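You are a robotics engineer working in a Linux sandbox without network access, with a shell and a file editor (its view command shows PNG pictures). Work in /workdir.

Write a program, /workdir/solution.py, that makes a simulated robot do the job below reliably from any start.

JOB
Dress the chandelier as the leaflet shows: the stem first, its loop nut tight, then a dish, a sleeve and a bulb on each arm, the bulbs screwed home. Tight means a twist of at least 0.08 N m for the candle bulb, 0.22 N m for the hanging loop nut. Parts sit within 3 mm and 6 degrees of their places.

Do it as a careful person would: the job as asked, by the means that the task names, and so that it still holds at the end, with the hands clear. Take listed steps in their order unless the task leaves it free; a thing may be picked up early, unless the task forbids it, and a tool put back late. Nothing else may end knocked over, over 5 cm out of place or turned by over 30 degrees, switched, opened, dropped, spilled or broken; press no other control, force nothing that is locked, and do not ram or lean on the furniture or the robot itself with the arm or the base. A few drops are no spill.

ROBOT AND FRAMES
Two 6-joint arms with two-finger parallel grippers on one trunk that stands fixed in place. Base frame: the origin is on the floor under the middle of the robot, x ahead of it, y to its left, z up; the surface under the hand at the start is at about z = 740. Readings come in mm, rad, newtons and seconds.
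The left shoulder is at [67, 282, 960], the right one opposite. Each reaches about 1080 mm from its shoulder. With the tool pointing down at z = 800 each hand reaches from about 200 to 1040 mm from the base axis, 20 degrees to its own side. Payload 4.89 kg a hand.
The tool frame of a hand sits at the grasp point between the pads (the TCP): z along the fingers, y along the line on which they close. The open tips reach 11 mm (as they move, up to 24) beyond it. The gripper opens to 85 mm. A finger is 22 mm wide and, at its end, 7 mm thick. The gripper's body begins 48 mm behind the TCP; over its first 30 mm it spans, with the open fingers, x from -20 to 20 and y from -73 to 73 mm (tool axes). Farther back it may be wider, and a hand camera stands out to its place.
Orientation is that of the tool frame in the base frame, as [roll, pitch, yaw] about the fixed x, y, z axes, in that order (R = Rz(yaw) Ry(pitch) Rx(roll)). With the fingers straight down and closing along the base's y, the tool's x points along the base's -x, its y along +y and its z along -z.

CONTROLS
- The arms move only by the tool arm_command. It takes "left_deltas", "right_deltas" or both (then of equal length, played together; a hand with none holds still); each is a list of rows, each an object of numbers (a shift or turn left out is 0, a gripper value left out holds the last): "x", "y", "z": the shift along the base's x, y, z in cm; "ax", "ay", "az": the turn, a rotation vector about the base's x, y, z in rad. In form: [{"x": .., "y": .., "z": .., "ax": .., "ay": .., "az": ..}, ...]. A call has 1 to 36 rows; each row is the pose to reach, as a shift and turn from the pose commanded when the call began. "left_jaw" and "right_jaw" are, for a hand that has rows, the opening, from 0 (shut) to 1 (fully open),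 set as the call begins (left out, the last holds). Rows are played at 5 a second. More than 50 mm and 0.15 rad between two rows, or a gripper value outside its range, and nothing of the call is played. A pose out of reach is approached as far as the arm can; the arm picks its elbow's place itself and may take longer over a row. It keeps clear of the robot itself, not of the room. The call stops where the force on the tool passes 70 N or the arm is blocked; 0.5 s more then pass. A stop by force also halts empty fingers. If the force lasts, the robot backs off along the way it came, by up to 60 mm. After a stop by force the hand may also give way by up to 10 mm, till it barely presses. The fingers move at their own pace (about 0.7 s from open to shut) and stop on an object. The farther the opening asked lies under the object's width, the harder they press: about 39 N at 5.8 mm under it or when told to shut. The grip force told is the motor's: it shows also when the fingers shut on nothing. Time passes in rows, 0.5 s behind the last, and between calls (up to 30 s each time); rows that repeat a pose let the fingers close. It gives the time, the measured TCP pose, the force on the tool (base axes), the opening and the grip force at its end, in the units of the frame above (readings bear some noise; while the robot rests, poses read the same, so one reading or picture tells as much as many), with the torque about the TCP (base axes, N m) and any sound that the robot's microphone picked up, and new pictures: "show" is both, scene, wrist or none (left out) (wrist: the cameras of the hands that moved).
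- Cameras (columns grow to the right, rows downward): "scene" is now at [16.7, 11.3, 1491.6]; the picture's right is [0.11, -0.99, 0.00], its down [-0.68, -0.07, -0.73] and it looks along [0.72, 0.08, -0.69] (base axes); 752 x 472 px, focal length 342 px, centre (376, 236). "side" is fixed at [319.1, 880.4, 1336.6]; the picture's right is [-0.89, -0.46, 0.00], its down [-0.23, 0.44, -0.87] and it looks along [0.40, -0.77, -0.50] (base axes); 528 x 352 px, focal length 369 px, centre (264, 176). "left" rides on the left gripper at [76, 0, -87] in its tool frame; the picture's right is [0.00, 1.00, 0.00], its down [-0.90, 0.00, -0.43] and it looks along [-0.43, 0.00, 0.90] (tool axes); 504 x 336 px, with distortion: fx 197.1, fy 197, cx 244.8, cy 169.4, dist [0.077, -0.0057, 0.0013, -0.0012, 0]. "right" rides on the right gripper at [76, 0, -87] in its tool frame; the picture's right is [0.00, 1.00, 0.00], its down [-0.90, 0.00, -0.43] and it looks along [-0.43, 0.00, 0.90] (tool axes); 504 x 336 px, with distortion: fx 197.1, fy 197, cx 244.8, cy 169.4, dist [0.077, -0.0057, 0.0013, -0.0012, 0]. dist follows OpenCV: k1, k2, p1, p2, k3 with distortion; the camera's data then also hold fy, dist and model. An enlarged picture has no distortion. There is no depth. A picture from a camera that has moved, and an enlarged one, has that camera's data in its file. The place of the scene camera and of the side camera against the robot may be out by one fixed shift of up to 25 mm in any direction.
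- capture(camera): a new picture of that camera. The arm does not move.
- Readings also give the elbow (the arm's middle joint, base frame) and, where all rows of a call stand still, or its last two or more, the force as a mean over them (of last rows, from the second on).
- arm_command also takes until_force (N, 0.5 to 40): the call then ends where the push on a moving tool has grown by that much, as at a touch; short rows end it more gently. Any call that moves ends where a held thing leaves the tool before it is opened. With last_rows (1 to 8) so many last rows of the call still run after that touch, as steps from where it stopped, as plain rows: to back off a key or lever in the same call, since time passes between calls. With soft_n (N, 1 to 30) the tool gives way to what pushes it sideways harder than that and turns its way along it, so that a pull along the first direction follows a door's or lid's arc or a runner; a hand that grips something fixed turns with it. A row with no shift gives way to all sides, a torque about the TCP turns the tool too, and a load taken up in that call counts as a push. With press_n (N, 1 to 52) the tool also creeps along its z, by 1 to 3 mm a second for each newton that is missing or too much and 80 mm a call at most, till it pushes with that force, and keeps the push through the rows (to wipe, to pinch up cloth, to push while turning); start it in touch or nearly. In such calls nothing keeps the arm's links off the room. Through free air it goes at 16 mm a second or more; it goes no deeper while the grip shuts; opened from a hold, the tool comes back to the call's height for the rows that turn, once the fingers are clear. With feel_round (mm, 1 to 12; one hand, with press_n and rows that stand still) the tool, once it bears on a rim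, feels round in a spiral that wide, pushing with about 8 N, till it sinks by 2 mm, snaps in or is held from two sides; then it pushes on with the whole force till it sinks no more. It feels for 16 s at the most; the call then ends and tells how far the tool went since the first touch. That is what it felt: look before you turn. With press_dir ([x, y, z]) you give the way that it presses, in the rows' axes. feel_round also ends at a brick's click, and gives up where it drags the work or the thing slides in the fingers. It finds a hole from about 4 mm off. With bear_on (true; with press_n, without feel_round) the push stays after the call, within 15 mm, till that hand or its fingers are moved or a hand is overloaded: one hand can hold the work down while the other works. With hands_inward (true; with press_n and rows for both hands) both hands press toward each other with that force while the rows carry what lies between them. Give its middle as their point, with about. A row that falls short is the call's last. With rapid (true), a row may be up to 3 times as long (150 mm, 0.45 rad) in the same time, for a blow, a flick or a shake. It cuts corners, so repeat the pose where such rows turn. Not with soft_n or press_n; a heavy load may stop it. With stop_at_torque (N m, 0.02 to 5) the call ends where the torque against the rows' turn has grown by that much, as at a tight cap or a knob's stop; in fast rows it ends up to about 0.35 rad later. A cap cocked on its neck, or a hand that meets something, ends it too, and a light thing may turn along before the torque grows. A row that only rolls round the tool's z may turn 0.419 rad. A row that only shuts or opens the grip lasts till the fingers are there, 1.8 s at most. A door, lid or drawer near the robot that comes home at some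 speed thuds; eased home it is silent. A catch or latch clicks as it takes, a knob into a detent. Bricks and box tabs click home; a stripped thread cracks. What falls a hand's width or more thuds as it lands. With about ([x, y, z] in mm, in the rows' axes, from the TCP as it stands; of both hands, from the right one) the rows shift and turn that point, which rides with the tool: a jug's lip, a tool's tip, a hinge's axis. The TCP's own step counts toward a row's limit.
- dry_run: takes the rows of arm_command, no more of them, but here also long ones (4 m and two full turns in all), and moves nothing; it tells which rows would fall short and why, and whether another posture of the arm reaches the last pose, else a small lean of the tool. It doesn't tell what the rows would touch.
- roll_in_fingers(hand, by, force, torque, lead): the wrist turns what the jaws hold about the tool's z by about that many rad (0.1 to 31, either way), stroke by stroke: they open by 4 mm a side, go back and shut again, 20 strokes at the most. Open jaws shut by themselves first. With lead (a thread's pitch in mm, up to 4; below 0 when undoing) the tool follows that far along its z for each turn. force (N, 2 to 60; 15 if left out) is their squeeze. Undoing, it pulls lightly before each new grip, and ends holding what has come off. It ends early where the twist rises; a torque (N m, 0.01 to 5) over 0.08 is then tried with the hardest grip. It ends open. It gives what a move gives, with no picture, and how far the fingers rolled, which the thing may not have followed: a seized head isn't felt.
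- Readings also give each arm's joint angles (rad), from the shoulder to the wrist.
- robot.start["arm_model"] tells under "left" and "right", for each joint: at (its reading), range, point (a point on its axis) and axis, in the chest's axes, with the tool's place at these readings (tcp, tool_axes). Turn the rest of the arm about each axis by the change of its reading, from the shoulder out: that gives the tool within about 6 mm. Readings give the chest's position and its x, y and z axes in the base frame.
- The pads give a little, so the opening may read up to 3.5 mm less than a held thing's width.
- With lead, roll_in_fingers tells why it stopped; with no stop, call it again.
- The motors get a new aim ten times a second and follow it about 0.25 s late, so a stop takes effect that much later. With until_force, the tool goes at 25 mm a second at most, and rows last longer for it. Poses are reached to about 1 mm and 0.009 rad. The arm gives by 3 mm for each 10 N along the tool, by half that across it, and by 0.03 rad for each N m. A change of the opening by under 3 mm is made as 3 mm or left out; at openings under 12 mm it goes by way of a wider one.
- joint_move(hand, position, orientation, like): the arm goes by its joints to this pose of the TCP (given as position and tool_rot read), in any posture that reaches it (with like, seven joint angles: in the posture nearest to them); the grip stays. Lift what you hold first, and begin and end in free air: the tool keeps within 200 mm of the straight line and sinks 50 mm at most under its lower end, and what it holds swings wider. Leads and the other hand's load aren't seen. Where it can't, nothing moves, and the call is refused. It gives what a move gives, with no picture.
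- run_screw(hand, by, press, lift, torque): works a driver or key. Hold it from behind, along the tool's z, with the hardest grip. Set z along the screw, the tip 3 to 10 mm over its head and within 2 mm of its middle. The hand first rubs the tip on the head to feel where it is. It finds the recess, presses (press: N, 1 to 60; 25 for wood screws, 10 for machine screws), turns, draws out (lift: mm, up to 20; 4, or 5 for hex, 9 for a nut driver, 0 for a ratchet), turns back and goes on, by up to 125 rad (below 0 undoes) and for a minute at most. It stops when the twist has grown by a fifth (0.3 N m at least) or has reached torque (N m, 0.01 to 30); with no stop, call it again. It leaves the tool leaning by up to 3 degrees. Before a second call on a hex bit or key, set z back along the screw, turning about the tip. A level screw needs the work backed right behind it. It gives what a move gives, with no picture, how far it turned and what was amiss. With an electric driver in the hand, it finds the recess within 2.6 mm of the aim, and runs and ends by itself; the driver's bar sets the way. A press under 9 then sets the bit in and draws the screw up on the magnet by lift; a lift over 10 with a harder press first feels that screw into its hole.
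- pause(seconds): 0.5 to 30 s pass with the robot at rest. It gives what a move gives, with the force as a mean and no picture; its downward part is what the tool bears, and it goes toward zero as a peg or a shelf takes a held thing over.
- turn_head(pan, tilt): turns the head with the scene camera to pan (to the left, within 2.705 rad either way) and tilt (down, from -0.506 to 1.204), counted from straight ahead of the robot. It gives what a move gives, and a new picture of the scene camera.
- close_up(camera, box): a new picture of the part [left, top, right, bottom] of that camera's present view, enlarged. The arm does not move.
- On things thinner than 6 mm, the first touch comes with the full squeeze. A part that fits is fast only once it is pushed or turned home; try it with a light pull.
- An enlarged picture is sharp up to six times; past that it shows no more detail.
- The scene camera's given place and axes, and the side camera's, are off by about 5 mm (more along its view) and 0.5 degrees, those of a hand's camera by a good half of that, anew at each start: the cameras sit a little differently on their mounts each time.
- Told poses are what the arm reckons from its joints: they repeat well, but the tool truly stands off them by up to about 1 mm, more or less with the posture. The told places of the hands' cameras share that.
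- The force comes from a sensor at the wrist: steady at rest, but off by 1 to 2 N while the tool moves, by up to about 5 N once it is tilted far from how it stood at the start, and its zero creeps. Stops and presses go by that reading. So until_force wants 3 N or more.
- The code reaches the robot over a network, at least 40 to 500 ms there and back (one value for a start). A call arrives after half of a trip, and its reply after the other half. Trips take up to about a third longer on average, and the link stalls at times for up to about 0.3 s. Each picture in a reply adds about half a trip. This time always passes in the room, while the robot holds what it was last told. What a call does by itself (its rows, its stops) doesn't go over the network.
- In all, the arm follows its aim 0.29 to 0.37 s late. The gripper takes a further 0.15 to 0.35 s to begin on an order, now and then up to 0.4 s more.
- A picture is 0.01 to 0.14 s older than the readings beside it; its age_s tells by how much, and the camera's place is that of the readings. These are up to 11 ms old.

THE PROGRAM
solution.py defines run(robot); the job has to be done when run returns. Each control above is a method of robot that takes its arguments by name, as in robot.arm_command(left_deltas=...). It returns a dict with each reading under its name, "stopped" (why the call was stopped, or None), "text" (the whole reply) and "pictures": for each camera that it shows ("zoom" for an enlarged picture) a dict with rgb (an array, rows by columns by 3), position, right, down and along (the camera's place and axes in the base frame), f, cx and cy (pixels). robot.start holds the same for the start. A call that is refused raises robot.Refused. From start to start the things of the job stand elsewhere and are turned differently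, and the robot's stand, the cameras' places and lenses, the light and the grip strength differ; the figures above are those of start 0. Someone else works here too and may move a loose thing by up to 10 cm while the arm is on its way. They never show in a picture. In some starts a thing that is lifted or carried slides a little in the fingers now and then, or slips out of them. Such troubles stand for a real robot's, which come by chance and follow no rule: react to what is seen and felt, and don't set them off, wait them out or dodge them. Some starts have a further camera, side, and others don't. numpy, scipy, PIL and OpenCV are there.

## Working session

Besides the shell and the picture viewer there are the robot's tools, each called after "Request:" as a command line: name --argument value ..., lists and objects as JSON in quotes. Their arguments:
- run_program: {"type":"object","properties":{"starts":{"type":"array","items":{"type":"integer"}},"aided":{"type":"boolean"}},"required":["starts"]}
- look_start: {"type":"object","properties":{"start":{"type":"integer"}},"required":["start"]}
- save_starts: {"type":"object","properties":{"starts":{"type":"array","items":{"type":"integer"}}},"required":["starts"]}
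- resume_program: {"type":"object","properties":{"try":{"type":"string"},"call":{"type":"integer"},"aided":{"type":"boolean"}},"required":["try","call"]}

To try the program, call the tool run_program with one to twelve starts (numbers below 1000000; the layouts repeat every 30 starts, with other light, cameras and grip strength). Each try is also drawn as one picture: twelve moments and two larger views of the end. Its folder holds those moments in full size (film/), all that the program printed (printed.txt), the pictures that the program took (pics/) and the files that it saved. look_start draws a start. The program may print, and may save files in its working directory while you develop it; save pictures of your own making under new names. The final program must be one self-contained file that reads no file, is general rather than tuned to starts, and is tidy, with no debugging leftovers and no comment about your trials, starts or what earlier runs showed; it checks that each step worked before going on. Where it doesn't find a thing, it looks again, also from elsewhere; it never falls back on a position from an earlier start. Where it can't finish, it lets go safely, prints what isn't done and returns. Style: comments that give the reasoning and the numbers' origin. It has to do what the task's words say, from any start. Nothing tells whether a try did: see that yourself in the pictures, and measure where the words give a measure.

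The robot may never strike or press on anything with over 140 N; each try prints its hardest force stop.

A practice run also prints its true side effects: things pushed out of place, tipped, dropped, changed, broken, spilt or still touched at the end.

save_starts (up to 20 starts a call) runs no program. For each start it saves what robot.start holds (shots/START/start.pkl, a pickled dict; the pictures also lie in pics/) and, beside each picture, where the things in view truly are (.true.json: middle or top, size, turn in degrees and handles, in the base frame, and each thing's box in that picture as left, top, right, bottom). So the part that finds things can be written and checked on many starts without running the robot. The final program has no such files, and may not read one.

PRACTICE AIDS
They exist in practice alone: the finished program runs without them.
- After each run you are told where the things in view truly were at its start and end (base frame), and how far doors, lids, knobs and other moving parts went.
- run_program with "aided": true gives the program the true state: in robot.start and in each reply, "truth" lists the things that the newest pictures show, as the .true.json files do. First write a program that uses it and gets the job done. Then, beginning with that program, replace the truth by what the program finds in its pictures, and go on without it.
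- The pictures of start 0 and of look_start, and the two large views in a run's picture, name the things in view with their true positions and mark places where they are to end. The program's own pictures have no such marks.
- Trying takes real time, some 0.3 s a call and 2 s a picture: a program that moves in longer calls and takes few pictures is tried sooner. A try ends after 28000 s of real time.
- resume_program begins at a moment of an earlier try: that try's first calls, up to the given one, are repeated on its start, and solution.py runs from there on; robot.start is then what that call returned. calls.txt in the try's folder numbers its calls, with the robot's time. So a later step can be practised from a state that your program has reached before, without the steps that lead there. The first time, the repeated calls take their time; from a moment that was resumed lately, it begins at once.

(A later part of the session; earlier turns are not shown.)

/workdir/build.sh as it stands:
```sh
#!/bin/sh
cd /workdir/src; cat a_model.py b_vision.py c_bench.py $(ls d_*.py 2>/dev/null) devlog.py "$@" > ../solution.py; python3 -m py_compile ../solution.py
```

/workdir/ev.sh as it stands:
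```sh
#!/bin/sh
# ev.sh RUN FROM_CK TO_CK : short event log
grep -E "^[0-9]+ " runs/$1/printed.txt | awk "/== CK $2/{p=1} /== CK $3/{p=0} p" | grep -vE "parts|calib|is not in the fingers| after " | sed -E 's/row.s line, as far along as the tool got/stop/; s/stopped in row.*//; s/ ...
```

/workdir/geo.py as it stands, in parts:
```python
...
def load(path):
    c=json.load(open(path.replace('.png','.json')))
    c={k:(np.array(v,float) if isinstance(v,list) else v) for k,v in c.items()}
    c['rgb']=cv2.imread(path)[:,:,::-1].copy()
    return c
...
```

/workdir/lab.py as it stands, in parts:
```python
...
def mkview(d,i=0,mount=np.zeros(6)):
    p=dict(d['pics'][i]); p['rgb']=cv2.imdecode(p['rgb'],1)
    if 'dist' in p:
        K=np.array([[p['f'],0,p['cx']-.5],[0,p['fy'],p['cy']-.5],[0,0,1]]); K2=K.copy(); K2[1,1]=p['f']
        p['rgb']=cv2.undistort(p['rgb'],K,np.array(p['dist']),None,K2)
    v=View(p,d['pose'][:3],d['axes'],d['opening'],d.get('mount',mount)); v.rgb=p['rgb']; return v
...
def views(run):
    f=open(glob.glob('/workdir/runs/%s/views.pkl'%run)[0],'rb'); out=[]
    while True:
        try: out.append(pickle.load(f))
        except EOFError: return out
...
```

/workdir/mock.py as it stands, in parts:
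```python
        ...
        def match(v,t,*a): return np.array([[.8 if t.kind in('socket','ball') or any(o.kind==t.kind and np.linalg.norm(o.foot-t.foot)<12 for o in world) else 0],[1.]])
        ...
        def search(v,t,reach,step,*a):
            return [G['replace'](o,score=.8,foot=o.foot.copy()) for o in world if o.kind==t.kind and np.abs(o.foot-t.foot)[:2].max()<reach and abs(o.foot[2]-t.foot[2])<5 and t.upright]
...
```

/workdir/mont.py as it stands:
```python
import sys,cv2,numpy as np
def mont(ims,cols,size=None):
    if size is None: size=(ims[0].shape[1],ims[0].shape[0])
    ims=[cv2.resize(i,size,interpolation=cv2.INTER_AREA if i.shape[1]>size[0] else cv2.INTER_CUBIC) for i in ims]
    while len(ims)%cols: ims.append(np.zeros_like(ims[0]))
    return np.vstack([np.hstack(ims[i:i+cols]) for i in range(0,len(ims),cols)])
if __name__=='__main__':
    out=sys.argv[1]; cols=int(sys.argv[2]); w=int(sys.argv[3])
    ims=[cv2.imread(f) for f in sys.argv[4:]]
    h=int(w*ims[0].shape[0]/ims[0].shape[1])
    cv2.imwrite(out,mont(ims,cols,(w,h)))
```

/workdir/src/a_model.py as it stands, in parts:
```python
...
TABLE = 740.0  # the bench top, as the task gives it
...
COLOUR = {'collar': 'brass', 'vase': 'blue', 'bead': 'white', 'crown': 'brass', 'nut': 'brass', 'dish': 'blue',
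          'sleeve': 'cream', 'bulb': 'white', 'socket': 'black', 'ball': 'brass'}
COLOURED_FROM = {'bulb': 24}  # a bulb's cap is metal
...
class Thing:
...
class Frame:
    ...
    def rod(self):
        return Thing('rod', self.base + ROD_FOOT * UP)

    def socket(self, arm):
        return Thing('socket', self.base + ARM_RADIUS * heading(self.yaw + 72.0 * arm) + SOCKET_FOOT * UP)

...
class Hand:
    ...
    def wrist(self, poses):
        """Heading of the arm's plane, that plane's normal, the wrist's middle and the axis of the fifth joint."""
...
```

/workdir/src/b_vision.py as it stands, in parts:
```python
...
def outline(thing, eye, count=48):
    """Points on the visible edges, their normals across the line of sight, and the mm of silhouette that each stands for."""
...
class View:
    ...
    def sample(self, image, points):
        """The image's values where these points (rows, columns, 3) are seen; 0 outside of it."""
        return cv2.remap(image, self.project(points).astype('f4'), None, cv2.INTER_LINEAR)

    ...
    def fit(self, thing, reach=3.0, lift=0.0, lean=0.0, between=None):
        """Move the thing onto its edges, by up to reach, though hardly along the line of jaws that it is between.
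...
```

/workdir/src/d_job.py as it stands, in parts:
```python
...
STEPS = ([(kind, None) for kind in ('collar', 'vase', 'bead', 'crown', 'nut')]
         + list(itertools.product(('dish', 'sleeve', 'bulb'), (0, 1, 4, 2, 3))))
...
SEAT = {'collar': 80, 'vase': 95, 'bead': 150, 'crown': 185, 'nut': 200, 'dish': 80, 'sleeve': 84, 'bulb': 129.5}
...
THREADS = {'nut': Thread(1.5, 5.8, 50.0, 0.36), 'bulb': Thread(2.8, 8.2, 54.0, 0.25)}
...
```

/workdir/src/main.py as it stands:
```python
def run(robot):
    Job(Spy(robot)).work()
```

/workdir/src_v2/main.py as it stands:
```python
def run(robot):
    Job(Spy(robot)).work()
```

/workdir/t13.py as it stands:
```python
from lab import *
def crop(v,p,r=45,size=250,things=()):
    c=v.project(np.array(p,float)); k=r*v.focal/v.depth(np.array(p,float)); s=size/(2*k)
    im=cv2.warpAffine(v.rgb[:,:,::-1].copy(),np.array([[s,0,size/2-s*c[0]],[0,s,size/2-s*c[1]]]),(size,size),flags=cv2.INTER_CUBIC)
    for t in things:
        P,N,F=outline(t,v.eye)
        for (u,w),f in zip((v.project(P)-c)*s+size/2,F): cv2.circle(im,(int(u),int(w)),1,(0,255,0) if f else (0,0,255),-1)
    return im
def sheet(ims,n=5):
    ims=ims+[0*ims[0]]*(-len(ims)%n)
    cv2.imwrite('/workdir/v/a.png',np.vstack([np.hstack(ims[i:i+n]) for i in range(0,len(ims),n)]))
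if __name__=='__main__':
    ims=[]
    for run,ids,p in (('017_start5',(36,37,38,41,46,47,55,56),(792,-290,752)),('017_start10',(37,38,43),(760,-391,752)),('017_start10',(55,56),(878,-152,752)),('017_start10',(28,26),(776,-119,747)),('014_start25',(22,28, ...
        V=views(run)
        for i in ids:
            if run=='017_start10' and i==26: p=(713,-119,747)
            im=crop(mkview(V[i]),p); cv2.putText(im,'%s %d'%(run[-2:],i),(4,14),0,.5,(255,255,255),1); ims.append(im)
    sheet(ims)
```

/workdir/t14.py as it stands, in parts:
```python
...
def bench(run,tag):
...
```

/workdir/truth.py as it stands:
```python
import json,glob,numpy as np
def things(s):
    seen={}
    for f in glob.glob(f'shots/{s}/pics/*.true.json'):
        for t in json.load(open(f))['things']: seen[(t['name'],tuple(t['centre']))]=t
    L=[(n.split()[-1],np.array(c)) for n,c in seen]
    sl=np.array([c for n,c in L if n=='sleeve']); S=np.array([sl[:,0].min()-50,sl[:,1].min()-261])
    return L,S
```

```bash
cd /workdir && grep -hE " beside " runs/01[3-8]_*/printed.txt | sed -E 's/ +/ /g; s/\[ /[/g' | python3 -c "
import sys,re
n=0
for l in sys.stdin:
    m=re.search(r'held \[(.*?)\] \[(.*?)\] (\S+)',l); d=[float(x) for x in m[1].split()]; a=[float(x) for x in m[2].split()]; n+=1
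    if max(map(abs,d))>3.5 or max(map(abs,a))>3: print(l.strip()[:130])
print(n)"; grep -lE "is not in the fingers" runs/01[3-6]_*/printed.txt
```

```text
945 beside 61 az 355.00 9.00 held [-0.4 0.7 -6.2] [0.1 0.3] 0.73 0.57 target [0.8 0.2] 0.86 w 31.70
194 beside 23 az 50.00 12.00 held [-0.4 -0.2 -6. ] [0.8 -0. ] 0.71 0.51 target [0.7 0.3] 0.69 w 27.70
346 beside 27 az -65.00 12.00 held [-0.3 -0.1 -6.6] [0.3 0.1] 0.76 0.49 target [0.1 -0.1] 0.75 w 56.10
347 beside 29 az 50.00 12.00 held [1.4 0.3 -10.9] [-0.3 0. ] 0.45 0.30 target [0.2 0.7] 0.65 w 55.40
466 beside 39 az 50.00 12.00 held [1.6 5.1 -0.1] [-0.7 0.3] 0.51 0.51 target [0.2 0.7] 0.61 w 27.70
600 beside 45 az 50.00 12.00 held [1.4 4.7 0.1] [0. 0.1] 0.44 0.44 target [0.2 0.8] 0.58 w 27.70
727 beside 50 az 50.00 12.00 held [2.5 4.6 -6.3] [-0.4 -0.1] 0.48 0.39 target [0.2 0.4] 0.58 w 27.70
996 beside 73 az -60.00 12.00 held [-0.2 0.2 5.1] [0. -0.4] 0.85 0.85 target [-0.1 -0.8] 0.77 w 26.70
1065 beside 78 az -35.00 12.00 held [-0.2 0.1 4.9] [0.1 -0.2] 0.89 0.89 target [0.5 -0.5] 0.62 w 27.10
489 beside 42 az 50.00 12.00 held [3.1 4.3 0.5] [0. 0.3] 0.49 0.49 target [-0.2 0.2] 0.65 w 31.30
674 beside 50 az 50.00 12.00 held [-2.9 0.2 -12.2] [1.2 -0.6] 0.48 0.39 target [-0.4 0.5] 0.63 w 31.30
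684 beside 51 az 50.00 12.00 held [-1. -1.9 -0.6] [6.9 7.2] 0.52 0.37 target [-0.2 0.3] 0.68 w 31.30
1039 beside 90 az -60.00 12.00 held [0.5 0.1 5.5] [-0.3 -0.1] 0.88 0.88 target [0. 0.] 0.68 w 27.30
1104 beside 95 az -35.00 12.00 held [0.3 0.1 5.9] [0.2 0.1] 0.86 0.86 target [-0.5 -0.4] 0.69 w 27.30
2038 beside 138 az 50.00 12.00 held [0.6 4.3 0.3] [0.9 -0.3] 0.54 0.54 target [0.7 0.6] 0.70 w 27.60
2169 beside 143 az 50.00 12.00 held [1.7 4.3 -0.4] [0.2 0.2] 0.47 0.47 target [0.4 0.5] 0.67 w 27.90
2329 beside 149 az 50.00 12.00 held [0.4 3.7 -6.7] [0.3 0. ] 0.55 0.45 target [0.7 0.5] 0.68 w 27.60
252 beside 24 az 50.00 12.00 held [4.6 2.7 -0.9] [-0.5 0.5] 0.64 0.64 target [0.2 0.6] 0.62 w 27.70
1157 beside 82 az 55.00 12.00 held [-3. -4.6 0.9] [4.9 9.3] 0.61 0.42 target [0.6 -0.2] 0.39 w 33.80
727 beside 57 az -40.00 12.00 held [0.7 -0.4 -4.6] [0.5 -1. ] 0.70 0.70 target [0.2 0.1] 0.69 w 27.70
788 beside 61 az -55.00 12.00 held [1.2 -2.7 -7.1] [-0.6 0.4] 0.56 0.35 target [0. 0.2] 0.73 w 28.10
1063 beside 75 az 355.00 9.00 held [-9.1 0.9 -0.4] [9.3 -0.7] 0.77 0.29 target [0.3 0.2] 0.85 w 32.80
1240 beside 80 az 355.00 9.00 held [-9.8 1.3 0.1] [9.5 -0.6] 0.78 0.30 target [0.3 0.4] 0.86 w 31.60
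1418 beside 85 az 355.00 9.00 held [-9.8 0.9 0.2] [9.6 -0.5] 0.77 0.29 target [0.2 0.3] 0.84 w 32.00
364
runs/013_start25/printed.txt
runs/014_start1/printed.txt
runs/014_start25/printed.txt
runs/015_start101/printed.txt
```

```bash
cd /workdir && cat > t20.py <<'E'
from t14 import *
import re,collections
for run in ('016_start1','016_start25','016_start132','016_start133','018_start16','018_start14'):
    V=views(run); ck=0; out=collections.defaultdict(list)
    b=bench(run,'05')
    for l in open(f'runs/{run}/printed.txt'):
        m=re.match(r'\d+ == CK (\d+)',l)
        if m: ck=int(m[1])
        m=re.match(r'\d+ after (\d+) \[(.*)\] (\S+)',l)
        if m:
            kind,arm=STEPS[ck]; t=b.frame.rod() if arm is None else b.frame.socket(arm)
            th=Thing(kind,np.r_[t.foot[:2],TABLE+SEAT[kind]+(THREADS[kind].travel if kind in THREADS else 0)]); v=mkview(V[int(m[1])])
            f=v.fit(th,3,lift=4); mm=np.ravel(v.match(f))
            P,N,L=outline(f,v.eye,32); col=v.sample(v.colours[COLOUR[kind]],(P-2*N)[None])[0]; cl=v.sample(v.clear,(P-2*N)[None])[0]*(L>0)*((P-f.foot)[:,2]>=COLOURED_FROM.get(kind,-1))
            out[kind].append('%.2f/%.2f/%.2f'%(f.score,mm[0],(col*cl).sum()/max(cl.sum(),1)))
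    print(run); [print('  ',k,' '.join(x)) for k,x in out.items() if k in('bulb','sleeve','dish')]; print('  ',[(k,x) for k,x in out.items() if k not in('bulb','sleeve','dish')])
E
python3 t20.py
```

```text
016_start1
   dish 0.75/0.64/0.63 0.80/0.61/0.64 0.76/0.72/0.66 0.81/0.69/0.64 0.79/0.68/0.64
   sleeve 0.88/0.70/1.00 0.88/0.70/1.00 0.90/0.70/1.00 0.88/0.70/1.00 0.90/0.70/1.00
   bulb 1.00/0.79/1.00 1.00/0.64/1.00 0.97/0.71/1.00 0.82/0.79/0.97 1.00/0.75/1.00 0.86/0.77/1.00 0.94/0.82/1.00 0.89/0.80/0.99 1.00/0.83/1.00 0.87/0.78/1.00
   [('collar', ['0.45/0.21/0.71']), ('vase', ['0.62/0.58/0.87']), ('bead', ['0.80/0.49/1.00']), ('crown', ['0.72/0.78/1.00']), ('nut', ['0.65/0.00/1.00', '0.38/0.12/0.96'])]
016_start25
   dish 0.73/0.62/0.60 0.76/0.64/0.58 0.81/0.63/0.57 0.86/0.64/0.57 0.76/0.67/0.61
   sleeve 0.85/0.70/1.00 0.87/0.70/1.00 0.90/0.66/0.93 0.85/0.70/1.00 0.87/0.70/1.00
   bulb 0.84/0.59/1.00 0.89/0.54/1.00 0.96/0.85/1.00 0.83/0.77/0.99 0.97/0.97/1.00 0.85/0.78/1.00 1.00/0.96/1.00 0.85/0.78/1.00 1.00/0.80/1.00 0.90/0.83/1.00
   [('collar', ['0.39/0.18/0.67']), ('vase', ['0.55/0.70/0.87']), ('bead', ['0.82/0.48/1.00']), ('crown', ['0.69/0.83/1.00']), ('nut', ['0.62/0.00/1.00', '0.65/0.09/1.00'])]
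016_start132
   dish 0.76/0.63/0.63 0.81/0.59/0.64 0.77/0.73/0.67 0.81/0.69/0.63 0.74/0.71/0.66
   sleeve 0.85/0.70/1.00 0.86/0.70/1.00 0.87/0.70/1.00 0.88/0.70/1.00 0.88/0.70/1.00
   bulb 1.00/0.79/1.00 0.94/0.63/1.00 0.98/0.84/1.00 0.85/0.77/1.00 1.00/0.83/1.00 0.93/0.80/1.00 1.00/0.83/1.00 0.91/0.77/0.99 1.00/0.83/1.00 0.94/0.81/1.00
   [('collar', ['0.52/0.08/0.75']), ('vase', ['0.73/0.56/0.87']), ('bead', ['0.77/0.45/1.00']), ('crown', ['0.75/0.77/0.97']), ('nut', ['0.70/0.00/1.00', '0.52/0.13/0.97'])]
016_start133
   dish 0.75/0.65/0.61 0.73/0.60/0.61 0.72/0.70/0.65 0.74/0.66/0.60 0.74/0.67/0.62
   sleeve 0.79/0.70/1.00 0.86/0.70/1.00 0.84/0.70/1.00 0.83/0.70/1.00 0.85/0.70/1.00
   bulb 1.00/0.81/1.00 0.93/0.69/1.00 1.00/0.86/1.00 0.75/0.76/0.98 1.00/0.85/1.00 0.92/0.79/1.00 1.00/0.83/1.00 0.90/0.77/0.99 1.00/0.82/1.00 0.93/0.81/1.00
   [('collar', ['0.58/0.07/0.73']), ('vase', ['0.77/0.53/0.88']), ('bead', ['0.76/0.46/1.00']), ('crown', ['0.55/0.72/0.88']), ('nut', ['0.76/0.00/1.00', '0.50/0.16/1.00'])]
018_start16
   dish 0.88/0.59/0.48 0.77/0.67/0.62 0.78/0.66/0.59 0.85/0.63/0.54 0.76/0.66/0.60
   sleeve 0.86/0.70/1.00 0.83/0.70/1.00 0.85/0.70/1.00 0.89/0.68/0.97 0.88/0.70/1.00
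   bulb 1.00/0.82/1.00 0.54/0.03/0.00 0.99/0.82/1.00 0.90/0.73/1.00 0.95/0.82/0.99
   [('collar', ['0.51/0.00/0.95']), ('vase', ['0.65/0.59/0.87']), ('bead', ['0.78/0.50/1.00']), ('crown', ['0.70/0.80/0.98']), ('nut', ['0.40/0.14/0.97'])]
018_start14
   dish 0.79/0.67/0.63 0.76/0.67/0.62 0.80/0.68/0.64 0.77/0.67/0.61 0.81/0.68/0.63
   sleeve 0.88/0.67/0.95 0.88/0.70/1.00 0.87/0.70/1.00 0.88/0.70/1.00
   bulb 1.00/0.83/1.00 1.00/0.81/1.00 0.92/0.80/1.00 0.84/0.82/1.00 1.00/0.85/1.00
   [('collar', ['0.52/0.19/0.70']), ('vase', ['0.74/0.55/0.89']), ('bead', ['0.82/0.42/1.00']), ('crown', ['0.62/0.78/0.91'])]
```

```bash
cd /workdir && ./ev.sh 018_start14 04 05 190 | head -24; echo ...; ./ev.sh 018_start14 14 15 260 | head -30; tail -c 2600 runs/018_start14/printed.txt | grep -v "^\.\.\." | head -5 | cut -c1-300
```

```text
199 == CK 04 71
199 plan nut[ 805.7 -311.4 739.9] s0.79 ring112,0 right [80. 50.] [0. 0.] 10.05
212 shut 23 nut[ 806.4 -311.5 739.9] s0.81 ring109,0 [0.2 0.2 0. ] w 27.50 32.8
218 DROPPED nut[ 805.7 -311.4 739.9] s0.00 ring112,0
222 inspect 24 [bulb[ 889.1 -358.3 744.3] s0.91, bulb[ 888.9 -294.7 744.3] s0.91, bulb[ 888.9 -231.1 744.2] s0.88, bulb[ 948.5 -326.4 744.2] s0.85, bulb[ 948.6 -262.8 744.2] s0.83, nut[ 822.
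240 inspect 25 [bulb[ 889.7 -230.9 744.1] s0.93, bulb[ 889.7 -358.1 744.3] s0.93, bulb[ 889.7 -294.5 744.2] s0.91, bulb[ 949.2 -326.3 744.1] s0.89, bulb[ 949.3 -262.7 744.1] s0.88, nut[ 822.
240 move out [nut[ 822.2 -288.7 757.7] s0.81 brg42 slope-16 ring125,20] [-99.00, 6.76, -99.00, 4.04, -99.00, 6.76, -99.00, 4.78, -99.00, 6.72, -99.00, 4.78, -99.00, 5.52]
263 inspect 26 [bulb[ 889.5 -231.3 744.1] s0.93, bulb[ 889.6 -358.5 744.2] s0.92, bulb[ 889.6 -294.9 744.3] s0.91, bulb[ 949.2 -326.6 744.1] s0.89, bulb[ 949.3 -263. 744.1] s0.88, nut[ 822.1
280 inspect 27 [bulb[ 889.5 -231.2 744.1] s0.93, bulb[ 889.6 -358.5 744.2] s0.93, bulb[ 889.6 -294.8 744.3] s0.92, bulb[ 949.1 -326.5 744.2] s0.90, bulb[ 949.2 -263. 744.1] s0.89, nut[ 821.7
280 move out [nut[ 821.7 -288.8 757.6] s0.79 brg43 slope-16 ring137,-11] [-99.00, 7.29, -99.00, 3.61, -99.00, 7.29, -99.00, 5.39, -99.00, 7.23, -99.00, 5.39, -99.00, 5.39]
304 inspect 28 [bulb[ 889.5 -230.9 744.1] s0.93, bulb[ 889.6 -358.2 744.3] s0.93, bulb[ 889.6 -294.6 744.3] s0.92, bulb[ 949.1 -326.3 744.1] s0.89, bulb[ 949.3 -262.7 744.1] s0.89, nut[ 822.
323 inspect 29 [bulb[ 889.5 -231. 744.1] s0.93, bulb[ 889.6 -358.2 744.3] s0.93, bulb[ 889.7 -294.6 744.2] s0.92, bulb[ 949.2 -326.4 744.1] s0.89, bulb[ 949.3 -262.7 744.1] s0.88, nut[ 822. 
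323 move out [nut[ 822. -288.8 757.8] s0.81 brg42 slope-16 ring125,20] [-99.00, 6.72, -99.00, 4.01, -99.00, 6.72, -99.00, 4.74, -99.00, 6.68, -99.00, 4.74, -99.00, 5.55]
346 inspect 30 [bulb[ 889.5 -230.9 744.1] s0.93, bulb[ 889.6 -358.2 744.3] s0.92, bulb[ 889.6 -294.5 744.2] s0.91, bulb[ 949.1 -326.3 744.1] s0.89, bulb[ 949.2 -262.7 744.2] s0.89, nut[ 822.
360 inspect 31 [bulb[ 889.5 -231.1 744.2] s0.93, bulb[ 889.6 -358.4 744.3] s0.92, bulb[ 889.6 -294.7 744.3] s0.91, bulb[ 949.2 -326.5 744.1] s0.90, bulb[ 949.2 -262.8 744.1] s0.89, nut[ 822.
360 move out [nut[ 822. -288.8 757.8] s0.82 brg42 slope-16 ring125,20] [-99.00, 6.72, -99.00, 3.97, -99.00, 6.72, -99.00, 4.74, -99.00, 6.70, -99.00, 4.74, -99.00, 5.54]
378 inspect 32 [bulb[ 889.5 -231.1 744.2] s0.93, bulb[ 889.7 -358.4 744.3] s0.92, bulb[ 889.6 -294.7 744.2] s0.91, bulb[ 949.2 -326.5 744.1] s0.90, bulb[ 949.3 -262.9 744.1] s0.89, nut[ 821.
393 inspect 33 [bulb[ 889.3 -230.9 744.1] s0.93, bulb[ 889.4 -358.1 744.3] s0.92, bulb[ 889.5 -294.5 744.2] s0.92, bulb[ 948.9 -326.2 744.1] s0.89, bulb[ 949. -262.6 744.1] s0.88, nut[ 821.8
393 move out [nut[ 821.8 -288.6 757.8] s0.81 brg42 slope-16 ring125,20] [-99.00, 6.70, -99.00, 4.04, -99.00, 6.70, -99.00, 4.72, -99.00, 6.69, -99.00, 4.72, -99.00, 5.50]
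414 inspect 34 [bulb[ 889.3 -231. 744.1] s0.93, bulb[ 889.4 -358.1 744.2] s0.92, bulb[ 889.4 -294.6 744.2] s0.91, bulb[ 948.9 -326.3 744.1] s0.89, bulb[ 949. -262.7 744.1] s0.89, nut[ 821.8 
431 inspect 35 [bulb[ 889.3 -231. 744.1] s0.93, bulb[ 889.4 -358.1 744.3] s0.92, bulb[ 889.4 -294.5 744.2] s0.92, bulb[ 948.9 -326.2 744.1] s0.89, bulb[ 949. -262.7 744.1] s0.89, nut[ 822. -
431 move out [nut[ 822. -288.8 757.8] s0.81 brg42 slope-16 ring126,20] [-99.00, 6.76, -99.00, 4.05, -99.00, 6.76, -99.00, 4.79, -99.00, 6.73, -99.00, 4.79, -99.00, 5.43]
451 inspect 36 [bulb[ 889.4 -230.8 744.2] s0.93, bulb[ 889.4 -358.1 744.3] s0.92, bulb[ 889.4 -294.4 744.3] s0.91, bulb[ 949. -326.1 744.2] s0.89, bulb[ 949.1 -262.5 744.2] s0.88, nut[ 821.6
465 inspect 37 [bulb[ 889.4 -231. 744.1] s0.93, bulb[ 889.4 -358.3 744.3] s0.93, bulb[ 889.5 -294.7 744.3] s0.91, bulb[ 948.9 -326.5 744.2] s0.89, bulb[ 949.2 -262.9 744. ] s0.89, nut[ 821.9
...
2098 == CK 14 363
2102 SHORT [986.1 559.5 930. -20. 35. ] [[739.5 103.8 961.9 -39.9 35.4], [986.1 559.5 961.9 -20. 35. ], [986.1 559.5 930. -20. 35. ]] [975.7 536.4 959.8] [-0.4 0.9 0. 1. 2.3 1.2 2.5]
2102 TROUBLE the left hand did not get to its place: 
2103 SHORT [986.1 559.5 930. -20. 35. ] [[975.7 536.4 959.8 -21.3 34.5], [986.1 559.5 959.8 -20. 35. ], [986.1 559.5 930. -20. 35. ]] [978.6 539.5 958.2] [-0.4 0.9 0. 1. 2.3 1.2 2.5]
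2103 TROUBLE the left hand did not get to its place: 
2104 SHORT [986.1 559.5 930. -20. 35. ] [[978.6 539.5 958.2 -21.3 34.5], [986.1 559.5 958.2 -20. 35. ], [986.1 559.5 930. -20. 35. ]] [981. 544.1 955.1] [-0.4 0.9 0. 0.9 2.3 1.2 2.5]
2104 TROUBLE the left hand did not get to its place: 
2105 SHORT [986.1 559.5 930. -20. 35. ] [[981. 544.1 955.1 -21.1 34.7], [986.1 559.5 955.1 -20. 35. ], [986.1 559.5 930. -20. 35. ]] [984.9 547.4 953.5] [-0.4 0.9 0. 0.9 2.3 1.2 2.5]
2105 TROUBLE the left hand did not get to its place: 
2106 inspect 136 [sleeve[985.9 528.1 753.1] s0.90 brg71 slope0]
2106 plan sleeve[1004.6 585.1 753.8] s0.90 brg-108 slope0 left [-110. -45.6] [0. 0.] 10.20
2119 SHORT [ 985.4 527.3 840.3 -110. -45.6] [[986. 559.5 929.9 -20. 35. ], [915.7 544.8 929.9 -65. -5.3], [ 985.4 527.3 929.9 -110. -45.6], [ 985.4 527.3 840.3 -110. -45.6]] [977.2 557.5 928.2] [-0.4 1. 0. 0.9 2.2 1.2 2.4]
2119 TROUBLE the left hand did not get to its place: 
2120 inspect 137 [sleeve[986.2 528.1 752.7] s0.89 brg70 slope1]
2120 plan sleeve[1005.9 584.8 753.8] s0.89 brg-109 slope-1 left [-110. -41.] [0. 0.] 10.05
2136 SHORT [ 985.8 527.4 841. -110. -41. ] [[985.8 560.1 930. -20.1 34.9], [915.8 543.7 930. -65. -3. ], [ 985.8 527.4 930. -110. -41. ], [ 985.8 527.4 841. -110. -41. ]] [977.4 557.9 928.7] [-0.4 1. 0. 0.9 2.2 1.2 2.4]
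2136 TROUBLE the left hand did not get to its place: 
2136 FAILED sleeve the left hand did not get to its place: 
8 move out [bulb[ 888.5 -306.8  788.6] s0.78 brg-49 slope-11] [-99.00, 4.53, -99.00, 2.68, -99.00, 4.15, -99.00, 4.53, -99.00, 3.79, -99.00, 4.15, -99.00, 3.45]
2548 plan bulb[ 888.5 -306.8  788.6] s0.78 brg-49 slope-11 right [310.  15.] [0. 0.] 4.53
2630 shut 156 bulb[ 888.  -305.7  778.8] s0.92 brg-50 slope0 [-0.   0.   0.3] w 31.60 32.7
2647 set down bulb[ 636.4 -312.6  768.1] s0.00 brg30 slope-10 [ 0.1 -0.1  0.9]
2656 inspect 157 [nut[ 822.2 -288.5  757.9] s0.70 brg43 slope-18 ring130,9, bulb[ 636.9 -311.6  768. ] s0.68 brg30 slope-11]
```

```bash
cd /workdir && grep -A2 -E "^210[25] TROUBLE|^2119 TROUBLE" runs/018_start14/printed.txt | cut -c1-420; ls runs/018_start14 runs/018_start14/film | tr '\n' ' '; grep -nE " 21[01][0-9]\.| 209[0-9]\." runs/018_start14/calls.txt | cut -c1-220 | head
```

```text
2102 TROUBLE the left hand did not get to its place: stopped in row 15 (left hand): the arm was blocked; the commanded pose is now the measured one []
2103 SHORT [986.1 559.5 930.  -20.   35. ] [[975.7 536.4 959.8 -21.3  34.5], [986.1 559.5 959.8 -20.   35. ], [986.1 559.5 930.  -20.   35. ]] [978.6 539.5 958.2] [-0.4  0.9  0.   1.   2.3  1.2  2.5]
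2103 TROUBLE the left hand did not get to its place: stopped in row 2 (left hand): the arm was blocked; the commanded pose is now the measured one []
--
2105 TROUBLE the left hand did not get to its place: stopped in row 3 (left hand): the arm was blocked (forearm on something outside); the commanded pose is now the measured one []
2106 inspect 136 [sleeve[985.9 528.1 753.1] s0.90 brg71 slope0]
2106 plan sleeve[1004.6  585.1  753.8] s0.90 brg-108 slope0 left [-110.   -45.6] [0. 0.] 10.20
--
2119 TROUBLE the left hand did not get to its place: stopped in row 4 (left hand): the arm was blocked (forearm on something outside); the commanded pose is now the measured one []
2120 inspect 137 [sleeve[986.2 528.1 752.7] s0.89 brg70 slope1]
2120 plan sleeve[1005.9  584.8  753.8] s0.89 brg-109 slope-1 left [-110.  -41.] [0. 0.] 10.05
runs/018_start14: calls.txt ck_00.pkl ck_01.pkl ck_02.pkl ck_03.pkl ck_04.pkl ck_05.pkl ck_06.pkl ck_07.pkl ck_08.pkl ck_09.pkl ck_10.pkl ck_11.pkl ck_12.pkl ck_13.pkl ck_14.pkl ck_15.pkl ck_16.pkl ck_17.pkl ck_18.pkl ck_19.pkl film film.png pics printed.txt solution.py views.pkl  runs/018_start14/film: 00_0s.png 01_79s.png 02_128s.png 03_211s.png 04_324s.png 05_605s.png 06_888s.png 07_1343s.png 08_1597s.png 09_1983s.png 10_2344s.png 11_2773s.png 360:360 2091.2 s arm_command
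361:361 2095.5 s arm_command
362:362 2098.4 s arm_command
363:363 2098.5 s close_up
364:364 2102.1 s arm_command
365:365 2103.0 s arm_command
366:366 2104.0 s arm_command
367:367 2105.1 s arm_command
368:368 2106.3 s arm_command
369:369 2106.4 s close_up
```

View /workdir/runs/018_start14/film/10_2344s.png

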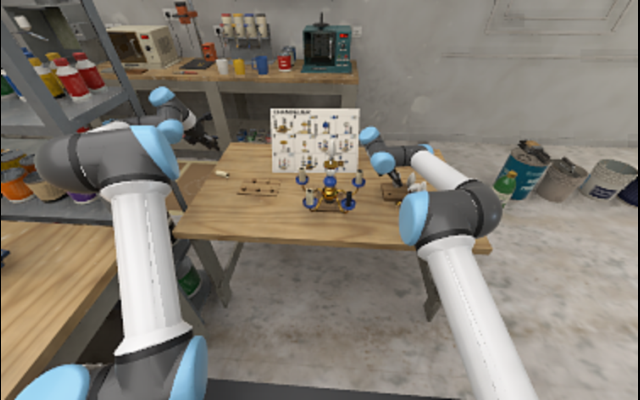

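```bash
cd /workdir && python3 -c "
from mont import mont
import cv2
ims=[cv2.imread('shots/%d/pics/000_scene.png'%s) for s in (14,0,3,7,9,11,17,21,25,28,5,19)]
print([i is None for i in ims])
cv2.imwrite('v/a.png',mont(ims,4,(470,295)))" || ls shots/14 shots/14/pics
```

```text
[False, False, False, False, False, False, False, False, False, False, False, False]
```

View /workdir/v/a.png

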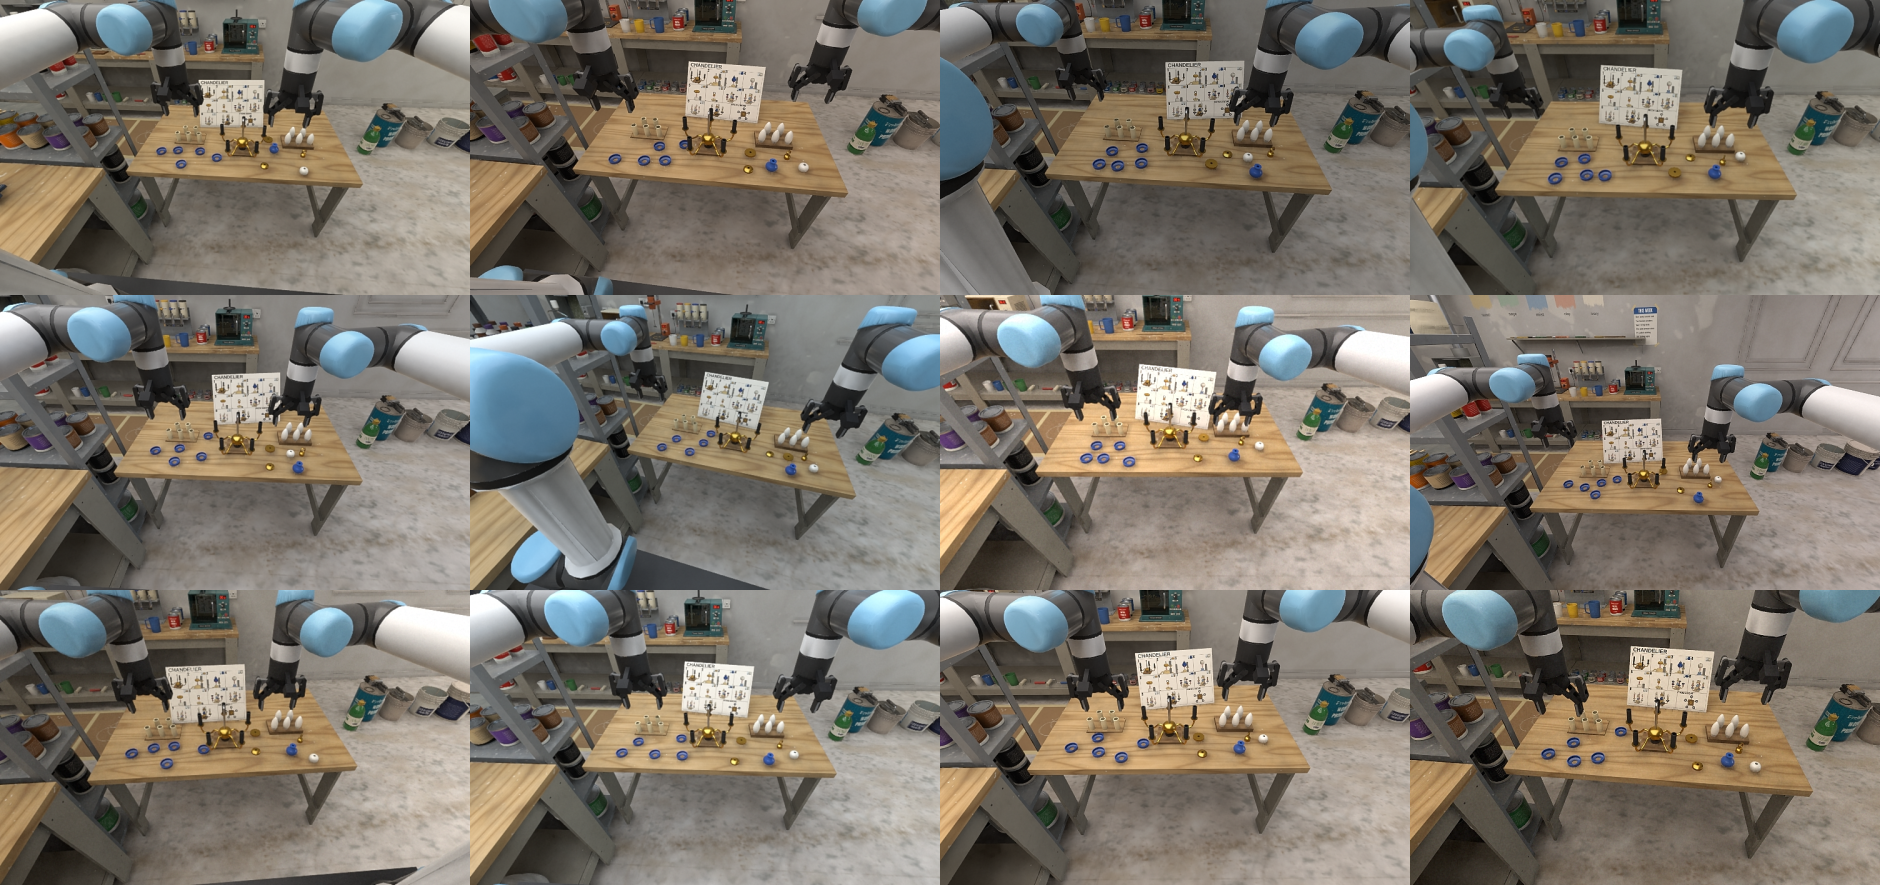

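```bash
cd /workdir && cat > t21.py <<'E'
from t14 import *
b=bench('018_start14','14'); h=b.hands[0]
m=h.robot.start['arm_model']['left']; print(np.array(m['point']).round(), h.shoulder,h.arm_length,h.wrist_aside,h.wrist_step,h.tool_length)
def links(p):
    p=np.array([p],float); plane,normal,middle,fifth=h.wrist(p)
    return plane,[(middle-out*fifth+aside*normal)[0].round() for out,aside in ((0,0),(100,0),(100,90),(100,130))]
for p in ([975.7,536.4,959.8,-21.3,34.5],[984.9,547.4,953.5,-21,34.8],[985.8,560,930,-20,35],[977.2,557.5,928.2,-25,30],[640,520,1060,-15,40],[800,420,1040,-20,40]): print(p,*links(p))
for s in (14,0,11,21):
    st=pickle.load(open(f'shots/{s}/start.pkl','rb')); print(s,st['chest position'],np.round(st['chest axes'][0],3), list(st['pictures']))
E
python3 t21.py; python3 - <<'E'
import json
for f in ('/workdir/shots/0/pics/000_scene.true.json',):
    d=json.load(open(f)); print(str(d)[:600])
E
```

```text
[[ 60. 420.   0.]
 [ 40. 283.   0.]
 [ 40. 283.   0.]
 [ 48. 415. 425.]
 [435. 359. 457.]
 [417. 234. 457.]
 [516. 220. 357.]] [ 59.9 420.1 959.9] 817.0303050233815 -134.00246 99.93872000000005 242.0223799999999
[975.7, 536.4, 959.8, -21.3, 34.5] [21.48] [array([ 848.,  586., 1159.]), array([ 765.,  554., 1114.]), array([ 732.,  637., 1114.]), array([ 717.,  674., 1114.])]
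[984.9, 547.4, 953.5, -21, 34.8] [21.98] [array([ 856.,  597., 1152.]), array([ 773.,  564., 1107.]), array([ 740.,  647., 1107.]), array([ 725.,  684., 1107.])]
[985.8, 560, 930, -20, 35] [22.69] [array([ 855.,  607., 1128.]), array([ 773.,  573., 1082.]), array([ 739.,  656., 1082.]), array([ 723.,  693., 1082.])]
[977.2, 557.5, 928.2, -25, 30] [22.44] [array([ 868.,  609., 1138.]), array([ 781.,  573., 1101.]), array([ 747.,  656., 1101.]), array([ 732.,  693., 1101.])]
[640, 520, 1060, -15, 40] [35.3] [array([ 490.,  560., 1245.]), array([ 418.,  509., 1198.]), array([ 366.,  583., 1198.]), array([ 343.,  615., 1198.])]
[800, 420, 1040, -20, 40] [18.1] [array([ 654.,  473., 1225.]), array([ 574.,  447., 1170.]), array([ 547.,  533., 1170.]), array([ 534.,  571., 1170.])]
14 [-0.1, 0.1, 959.9] [1. 0. 0.] ['scene', 'right', 'left', 'side']
0 [0.1, 0.2, 960.0] [ 1. -0.  0.] ['scene', 'right', 'left', 'side']
11 [-0.0, 0.1, 959.9] [ 1. -0.  0.] ['scene', 'right', 'left', 'side']
21 [-0.2, -0.0, 960.0] [ 1. -0.  0.] ['scene', 'right', 'left', 'side']
{'time_s': 0.0, 'things': [{'name': 'blue drip dish', 'centre': [787.0, 199.0, 748.0], 'size': [56.0, 56.0, 16.0], 'yaw': -70.0, 'tilt': 0, 'foot_top_z': [740.0, 756.0], 'box': [335, 224, 348, 239]}, {'name': 'candle sleeve', 'centre': [840.0, 469.0, 778.0], 'size': [28.0, 26.0, 60.0], 'yaw': -90.0, 'tilt': 0, 'foot_top_z': [748.0, 808.0], 'box': [258, 198, 270, 217]}, {'name': 'blue drip dish', 'centre': [668.0, 270.0, 748.0], 'size': [56.0, 56.0, 16.0], 'yaw': -115.0, 'tilt': 0, 'foot_top_z': [740.0, 756.0], 'box': [302, 248, 322, 266]}, {'name': 'candle sleeve', 'centre': [840.0, 405.0, 778
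```

View /workdir/shots/14/pics/000_scene.png

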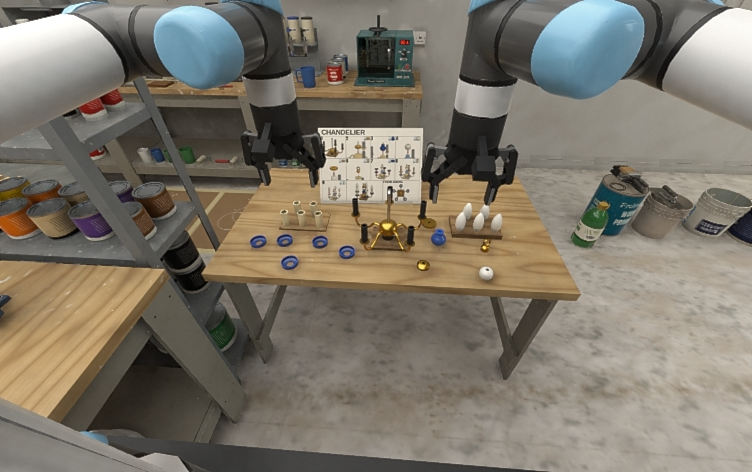

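```bash
cd /workdir && python3 - <<'E'
import pickle,numpy as np,cv2
from mont import mont
np.set_printoptions(precision=0,suppress=True)
for s in range(30):
    st=pickle.load(open(f'shots/{s}/start.pkl','rb')); m=st['arm_model']['left']; p=np.array(m['point'])[0]+st['chest position']
    print(s,p,np.array(st['pictures']['scene']['position']),np.array(st['left_position']),end=' | ' if s%2==0 else '\n')
ims=[cv2.imread(f'shots/{s}/pics/000_{c}.png') for s,c in((14,'left'),(14,'side'),(0,'side'),(11,'left'))]
cv2.imwrite('v/a.png',mont(ims,2,(756,504)))
E
```

```text
0 [ 60. 420. 960.] [  17.   11. 1492.] [ 469.  307. 1166.] | 1 [ 60. 420. 960.] [  18.   11. 1493.] [ 638.  380. 1124.]
2 [ 60. 420. 960.] [  20.    3. 1495.] [ 538.  256. 1092.] | 3 [ 60. 420. 960.] [  18.    7. 1493.] [ 658.  351. 1108.]
4 [ 60. 420. 960.] [  17.   10. 1491.] [ 578.  324. 1097.] | 5 [ 60. 420. 960.] [  18.   -0. 1493.] [ 524.  199. 1129.]
6 [ 60. 420. 960.] [  20.    3. 1497.] [ 516.  218. 1105.] | 7 [ 60. 420. 960.] [  20.    3. 1496.] [ 661.  410. 1078.]
8 [ 60. 420. 960.] [  20.   -0. 1496.] [ 509.  235. 1183.] | 9 [ 60. 420. 960.] [  19.    4. 1495.] [ 511.  230. 1163.]
10 [ 60. 420. 960.] [  22.    2. 1500.] [ 481.  288. 1166.] | 11 [ 60. 420. 960.] [  15.   26. 1494.] [ 613.  386. 1123.]
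12 [ 60. 420. 960.] [  19.   10. 1496.] [ 573.  309. 1144.] | 13 [ 60. 420. 960.] [  18.   10. 1494.] [ 511.  230. 1179.]
14 [ 60. 420. 960.] [  19.    7. 1495.] [ 516.  219. 1175.] | 15 [ 60. 420. 960.] [  19.    8. 1494.] [ 480.  289. 1170.]
16 [ 60. 420. 960.] [  18.    5. 1494.] [ 620.  256. 1094.] | 17 [ 60. 420. 960.] [  18.    0. 1494.] [ 512.  229. 1126.]
18 [ 60. 420. 960.] [  27.    1. 1511.] [ 489.  275. 1107.] | 19 [ 60. 420. 960.] [  19.    9. 1494.] [ 500.  252. 1140.]
20 [ 60. 420. 960.] [  19.    4. 1495.] [ 580.  282. 1103.] | 21 [ 60. 420. 960.] [  28.    2. 1516.] [ 574.  335. 1170.]
22 [ 60. 420. 960.] [  24.    6. 1504.] [ 494.  265. 1179.] | 23 [ 60. 420. 960.] [  19.    1. 1495.] [ 527.  192. 1096.]
24 [ 60. 420. 960.] [  19.    6. 1495.] [ 517.  296. 1161.] | 25 [ 60. 420. 960.] [  17.   -7. 1492.] [ 525.  196. 1135.]
26 [ 60. 420. 960.] [  17.    9. 1492.] [ 578.  373. 1100.] | 27 [ 60. 420. 960.] [  18.   -4. 1494.] [ 578.  300. 1109.]
28 [ 60. 420. 960.] [  19.    3. 1495.] [ 519.  213. 1167.] | 29 [ 60. 420. 960.] [  19.    1. 1494.] [ 627.  325. 1133.]
```

View /workdir/v/a.png

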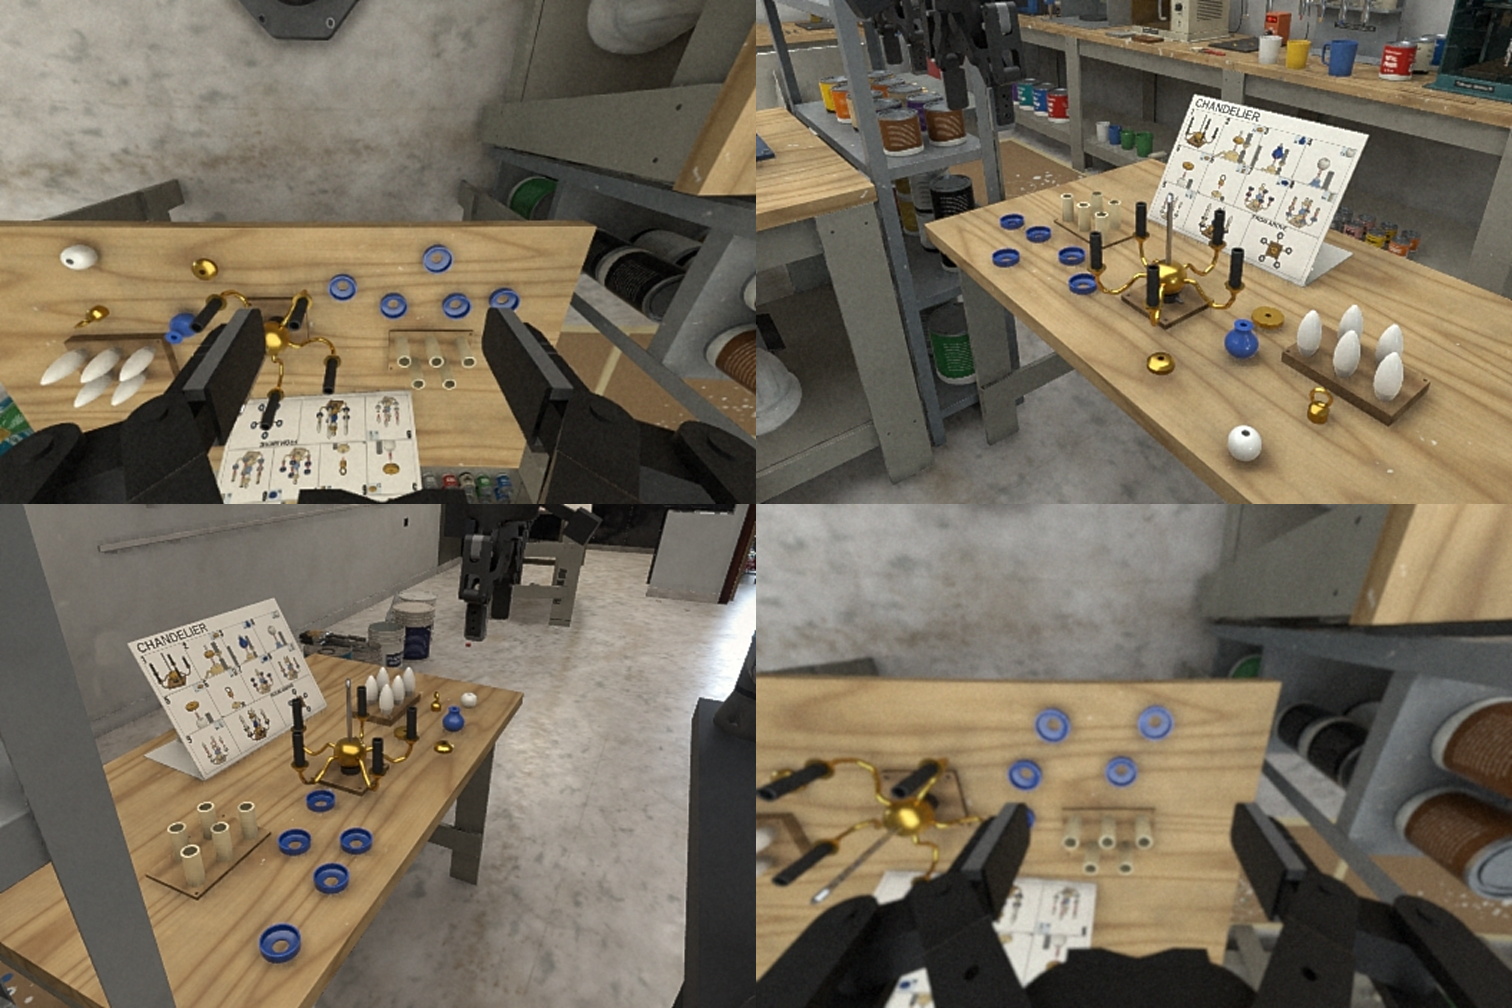

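```bash
cd /workdir && python3 - <<'E'
import pickle,numpy as np
np.set_printoptions(precision=0,suppress=True)
st=pickle.load(open('shots/14/start.pkl','rb'))
def ray(c,u,v):
    p=st['pictures'][c]; return np.array(p['position']),np.array(p['along'])+np.array(p['right'])*(u-p['cx'])/p['f']+np.array(p['down'])*(v-p['cy'])/p['f']
for a,b in (((100,197),(86.6,139.7)),((172,155),(163,105))):
    (p,d),(q,e)=ray('scene',*a),ray('side',*b); t=np.linalg.solve(np.c_[d[:2],-e[:2]],(q-p)[:2]); print(p+t[0]*d,q+t[1]*e)
for uv in ((204,272),(579,295),(265,170)):
    p,d=ray('scene',*uv); print(p+d*(740-p[2])/d[2])
E
./build.sh main.py; sed -i 's|^                    if .-c. in sys.argv:|                    if "-y" in sys.argv and h=="left":\n                        M=(a*A).as_matrix(); az=G["bearing"](M[:,1])+90; pose=np.r_[p+d,az,np.degrees(np.arctan2(M[:,2]@G["heading"](az),-M[2,2]))]; pl,no,mi,fi=JOB[0].hands[0].wrist(pose[None]); ys=max([(mi-o*fi+s_*no)[0] for o,s_ in ((0,0),(100,130))],key=lambda q:q[1]); worst["y"]=max(worst.get("y",(0,)),(ys[1],tuple(ys.round()),tuple(pose.round())))\n&|' mock.py; (python3 mock.py -y 0 3 7 11 14 | grep " y " & python3 mock.py -y 17 21 25 28 19 | grep " y "; wait) | sed 's/np.float64//g'
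```

```text
[ 581.  713. 1078.] [581. 713. 797.]
[ 872.  722. 1040.] [872. 722. 851.]
[647. 619. 740.]
[ 637. -573.  740.]
[1314.  647.  740.]
    17 y 560.6 ((642.0), (561.0), (1079.0)) ((890.0), (419.0), (933.0), (-15.0), (35.0))
    21 y 589.8 ((498.0), (590.0), (1160.0)) ((728.0), (401.0), (984.0), (-49.0), (35.0))
    25 y 540.4 ((457.0), (540.0), (1077.0)) ((714.0), (430.0), (933.0), (-5.0), (35.0))
    28 y 565.8 ((428.0), (566.0), (1130.0)) ((660.0), (379.0), (954.0), (-48.0), (35.0))
    19 y 573.2 ((450.0), (573.0), (1122.0)) ((693.0), (398.0), (954.0), (-41.0), (35.0))
    0 y 598.9 ((581.0), (599.0), (1101.0)) ((840.0), (469.0), (952.0), (-15.0), (35.0))
    3 y 560.5 ((642.0), (561.0), (1098.0)) ((890.0), (419.0), (952.0), (-15.0), (35.0))
    7 y 567.6 ((482.0), (568.0), (1306.0)) ((648.0), (404.0), (1078.0), (-70.0), (19.0))
    11 y 560.5 ((642.0), (561.0), (1098.0)) ((890.0), (419.0), (952.0), (-15.0), (35.0))
    14 y 593.3 ((485.0), (593.0), (1131.0)) ((717.0), (407.0), (954.0), (-49.0), (35.0))
```

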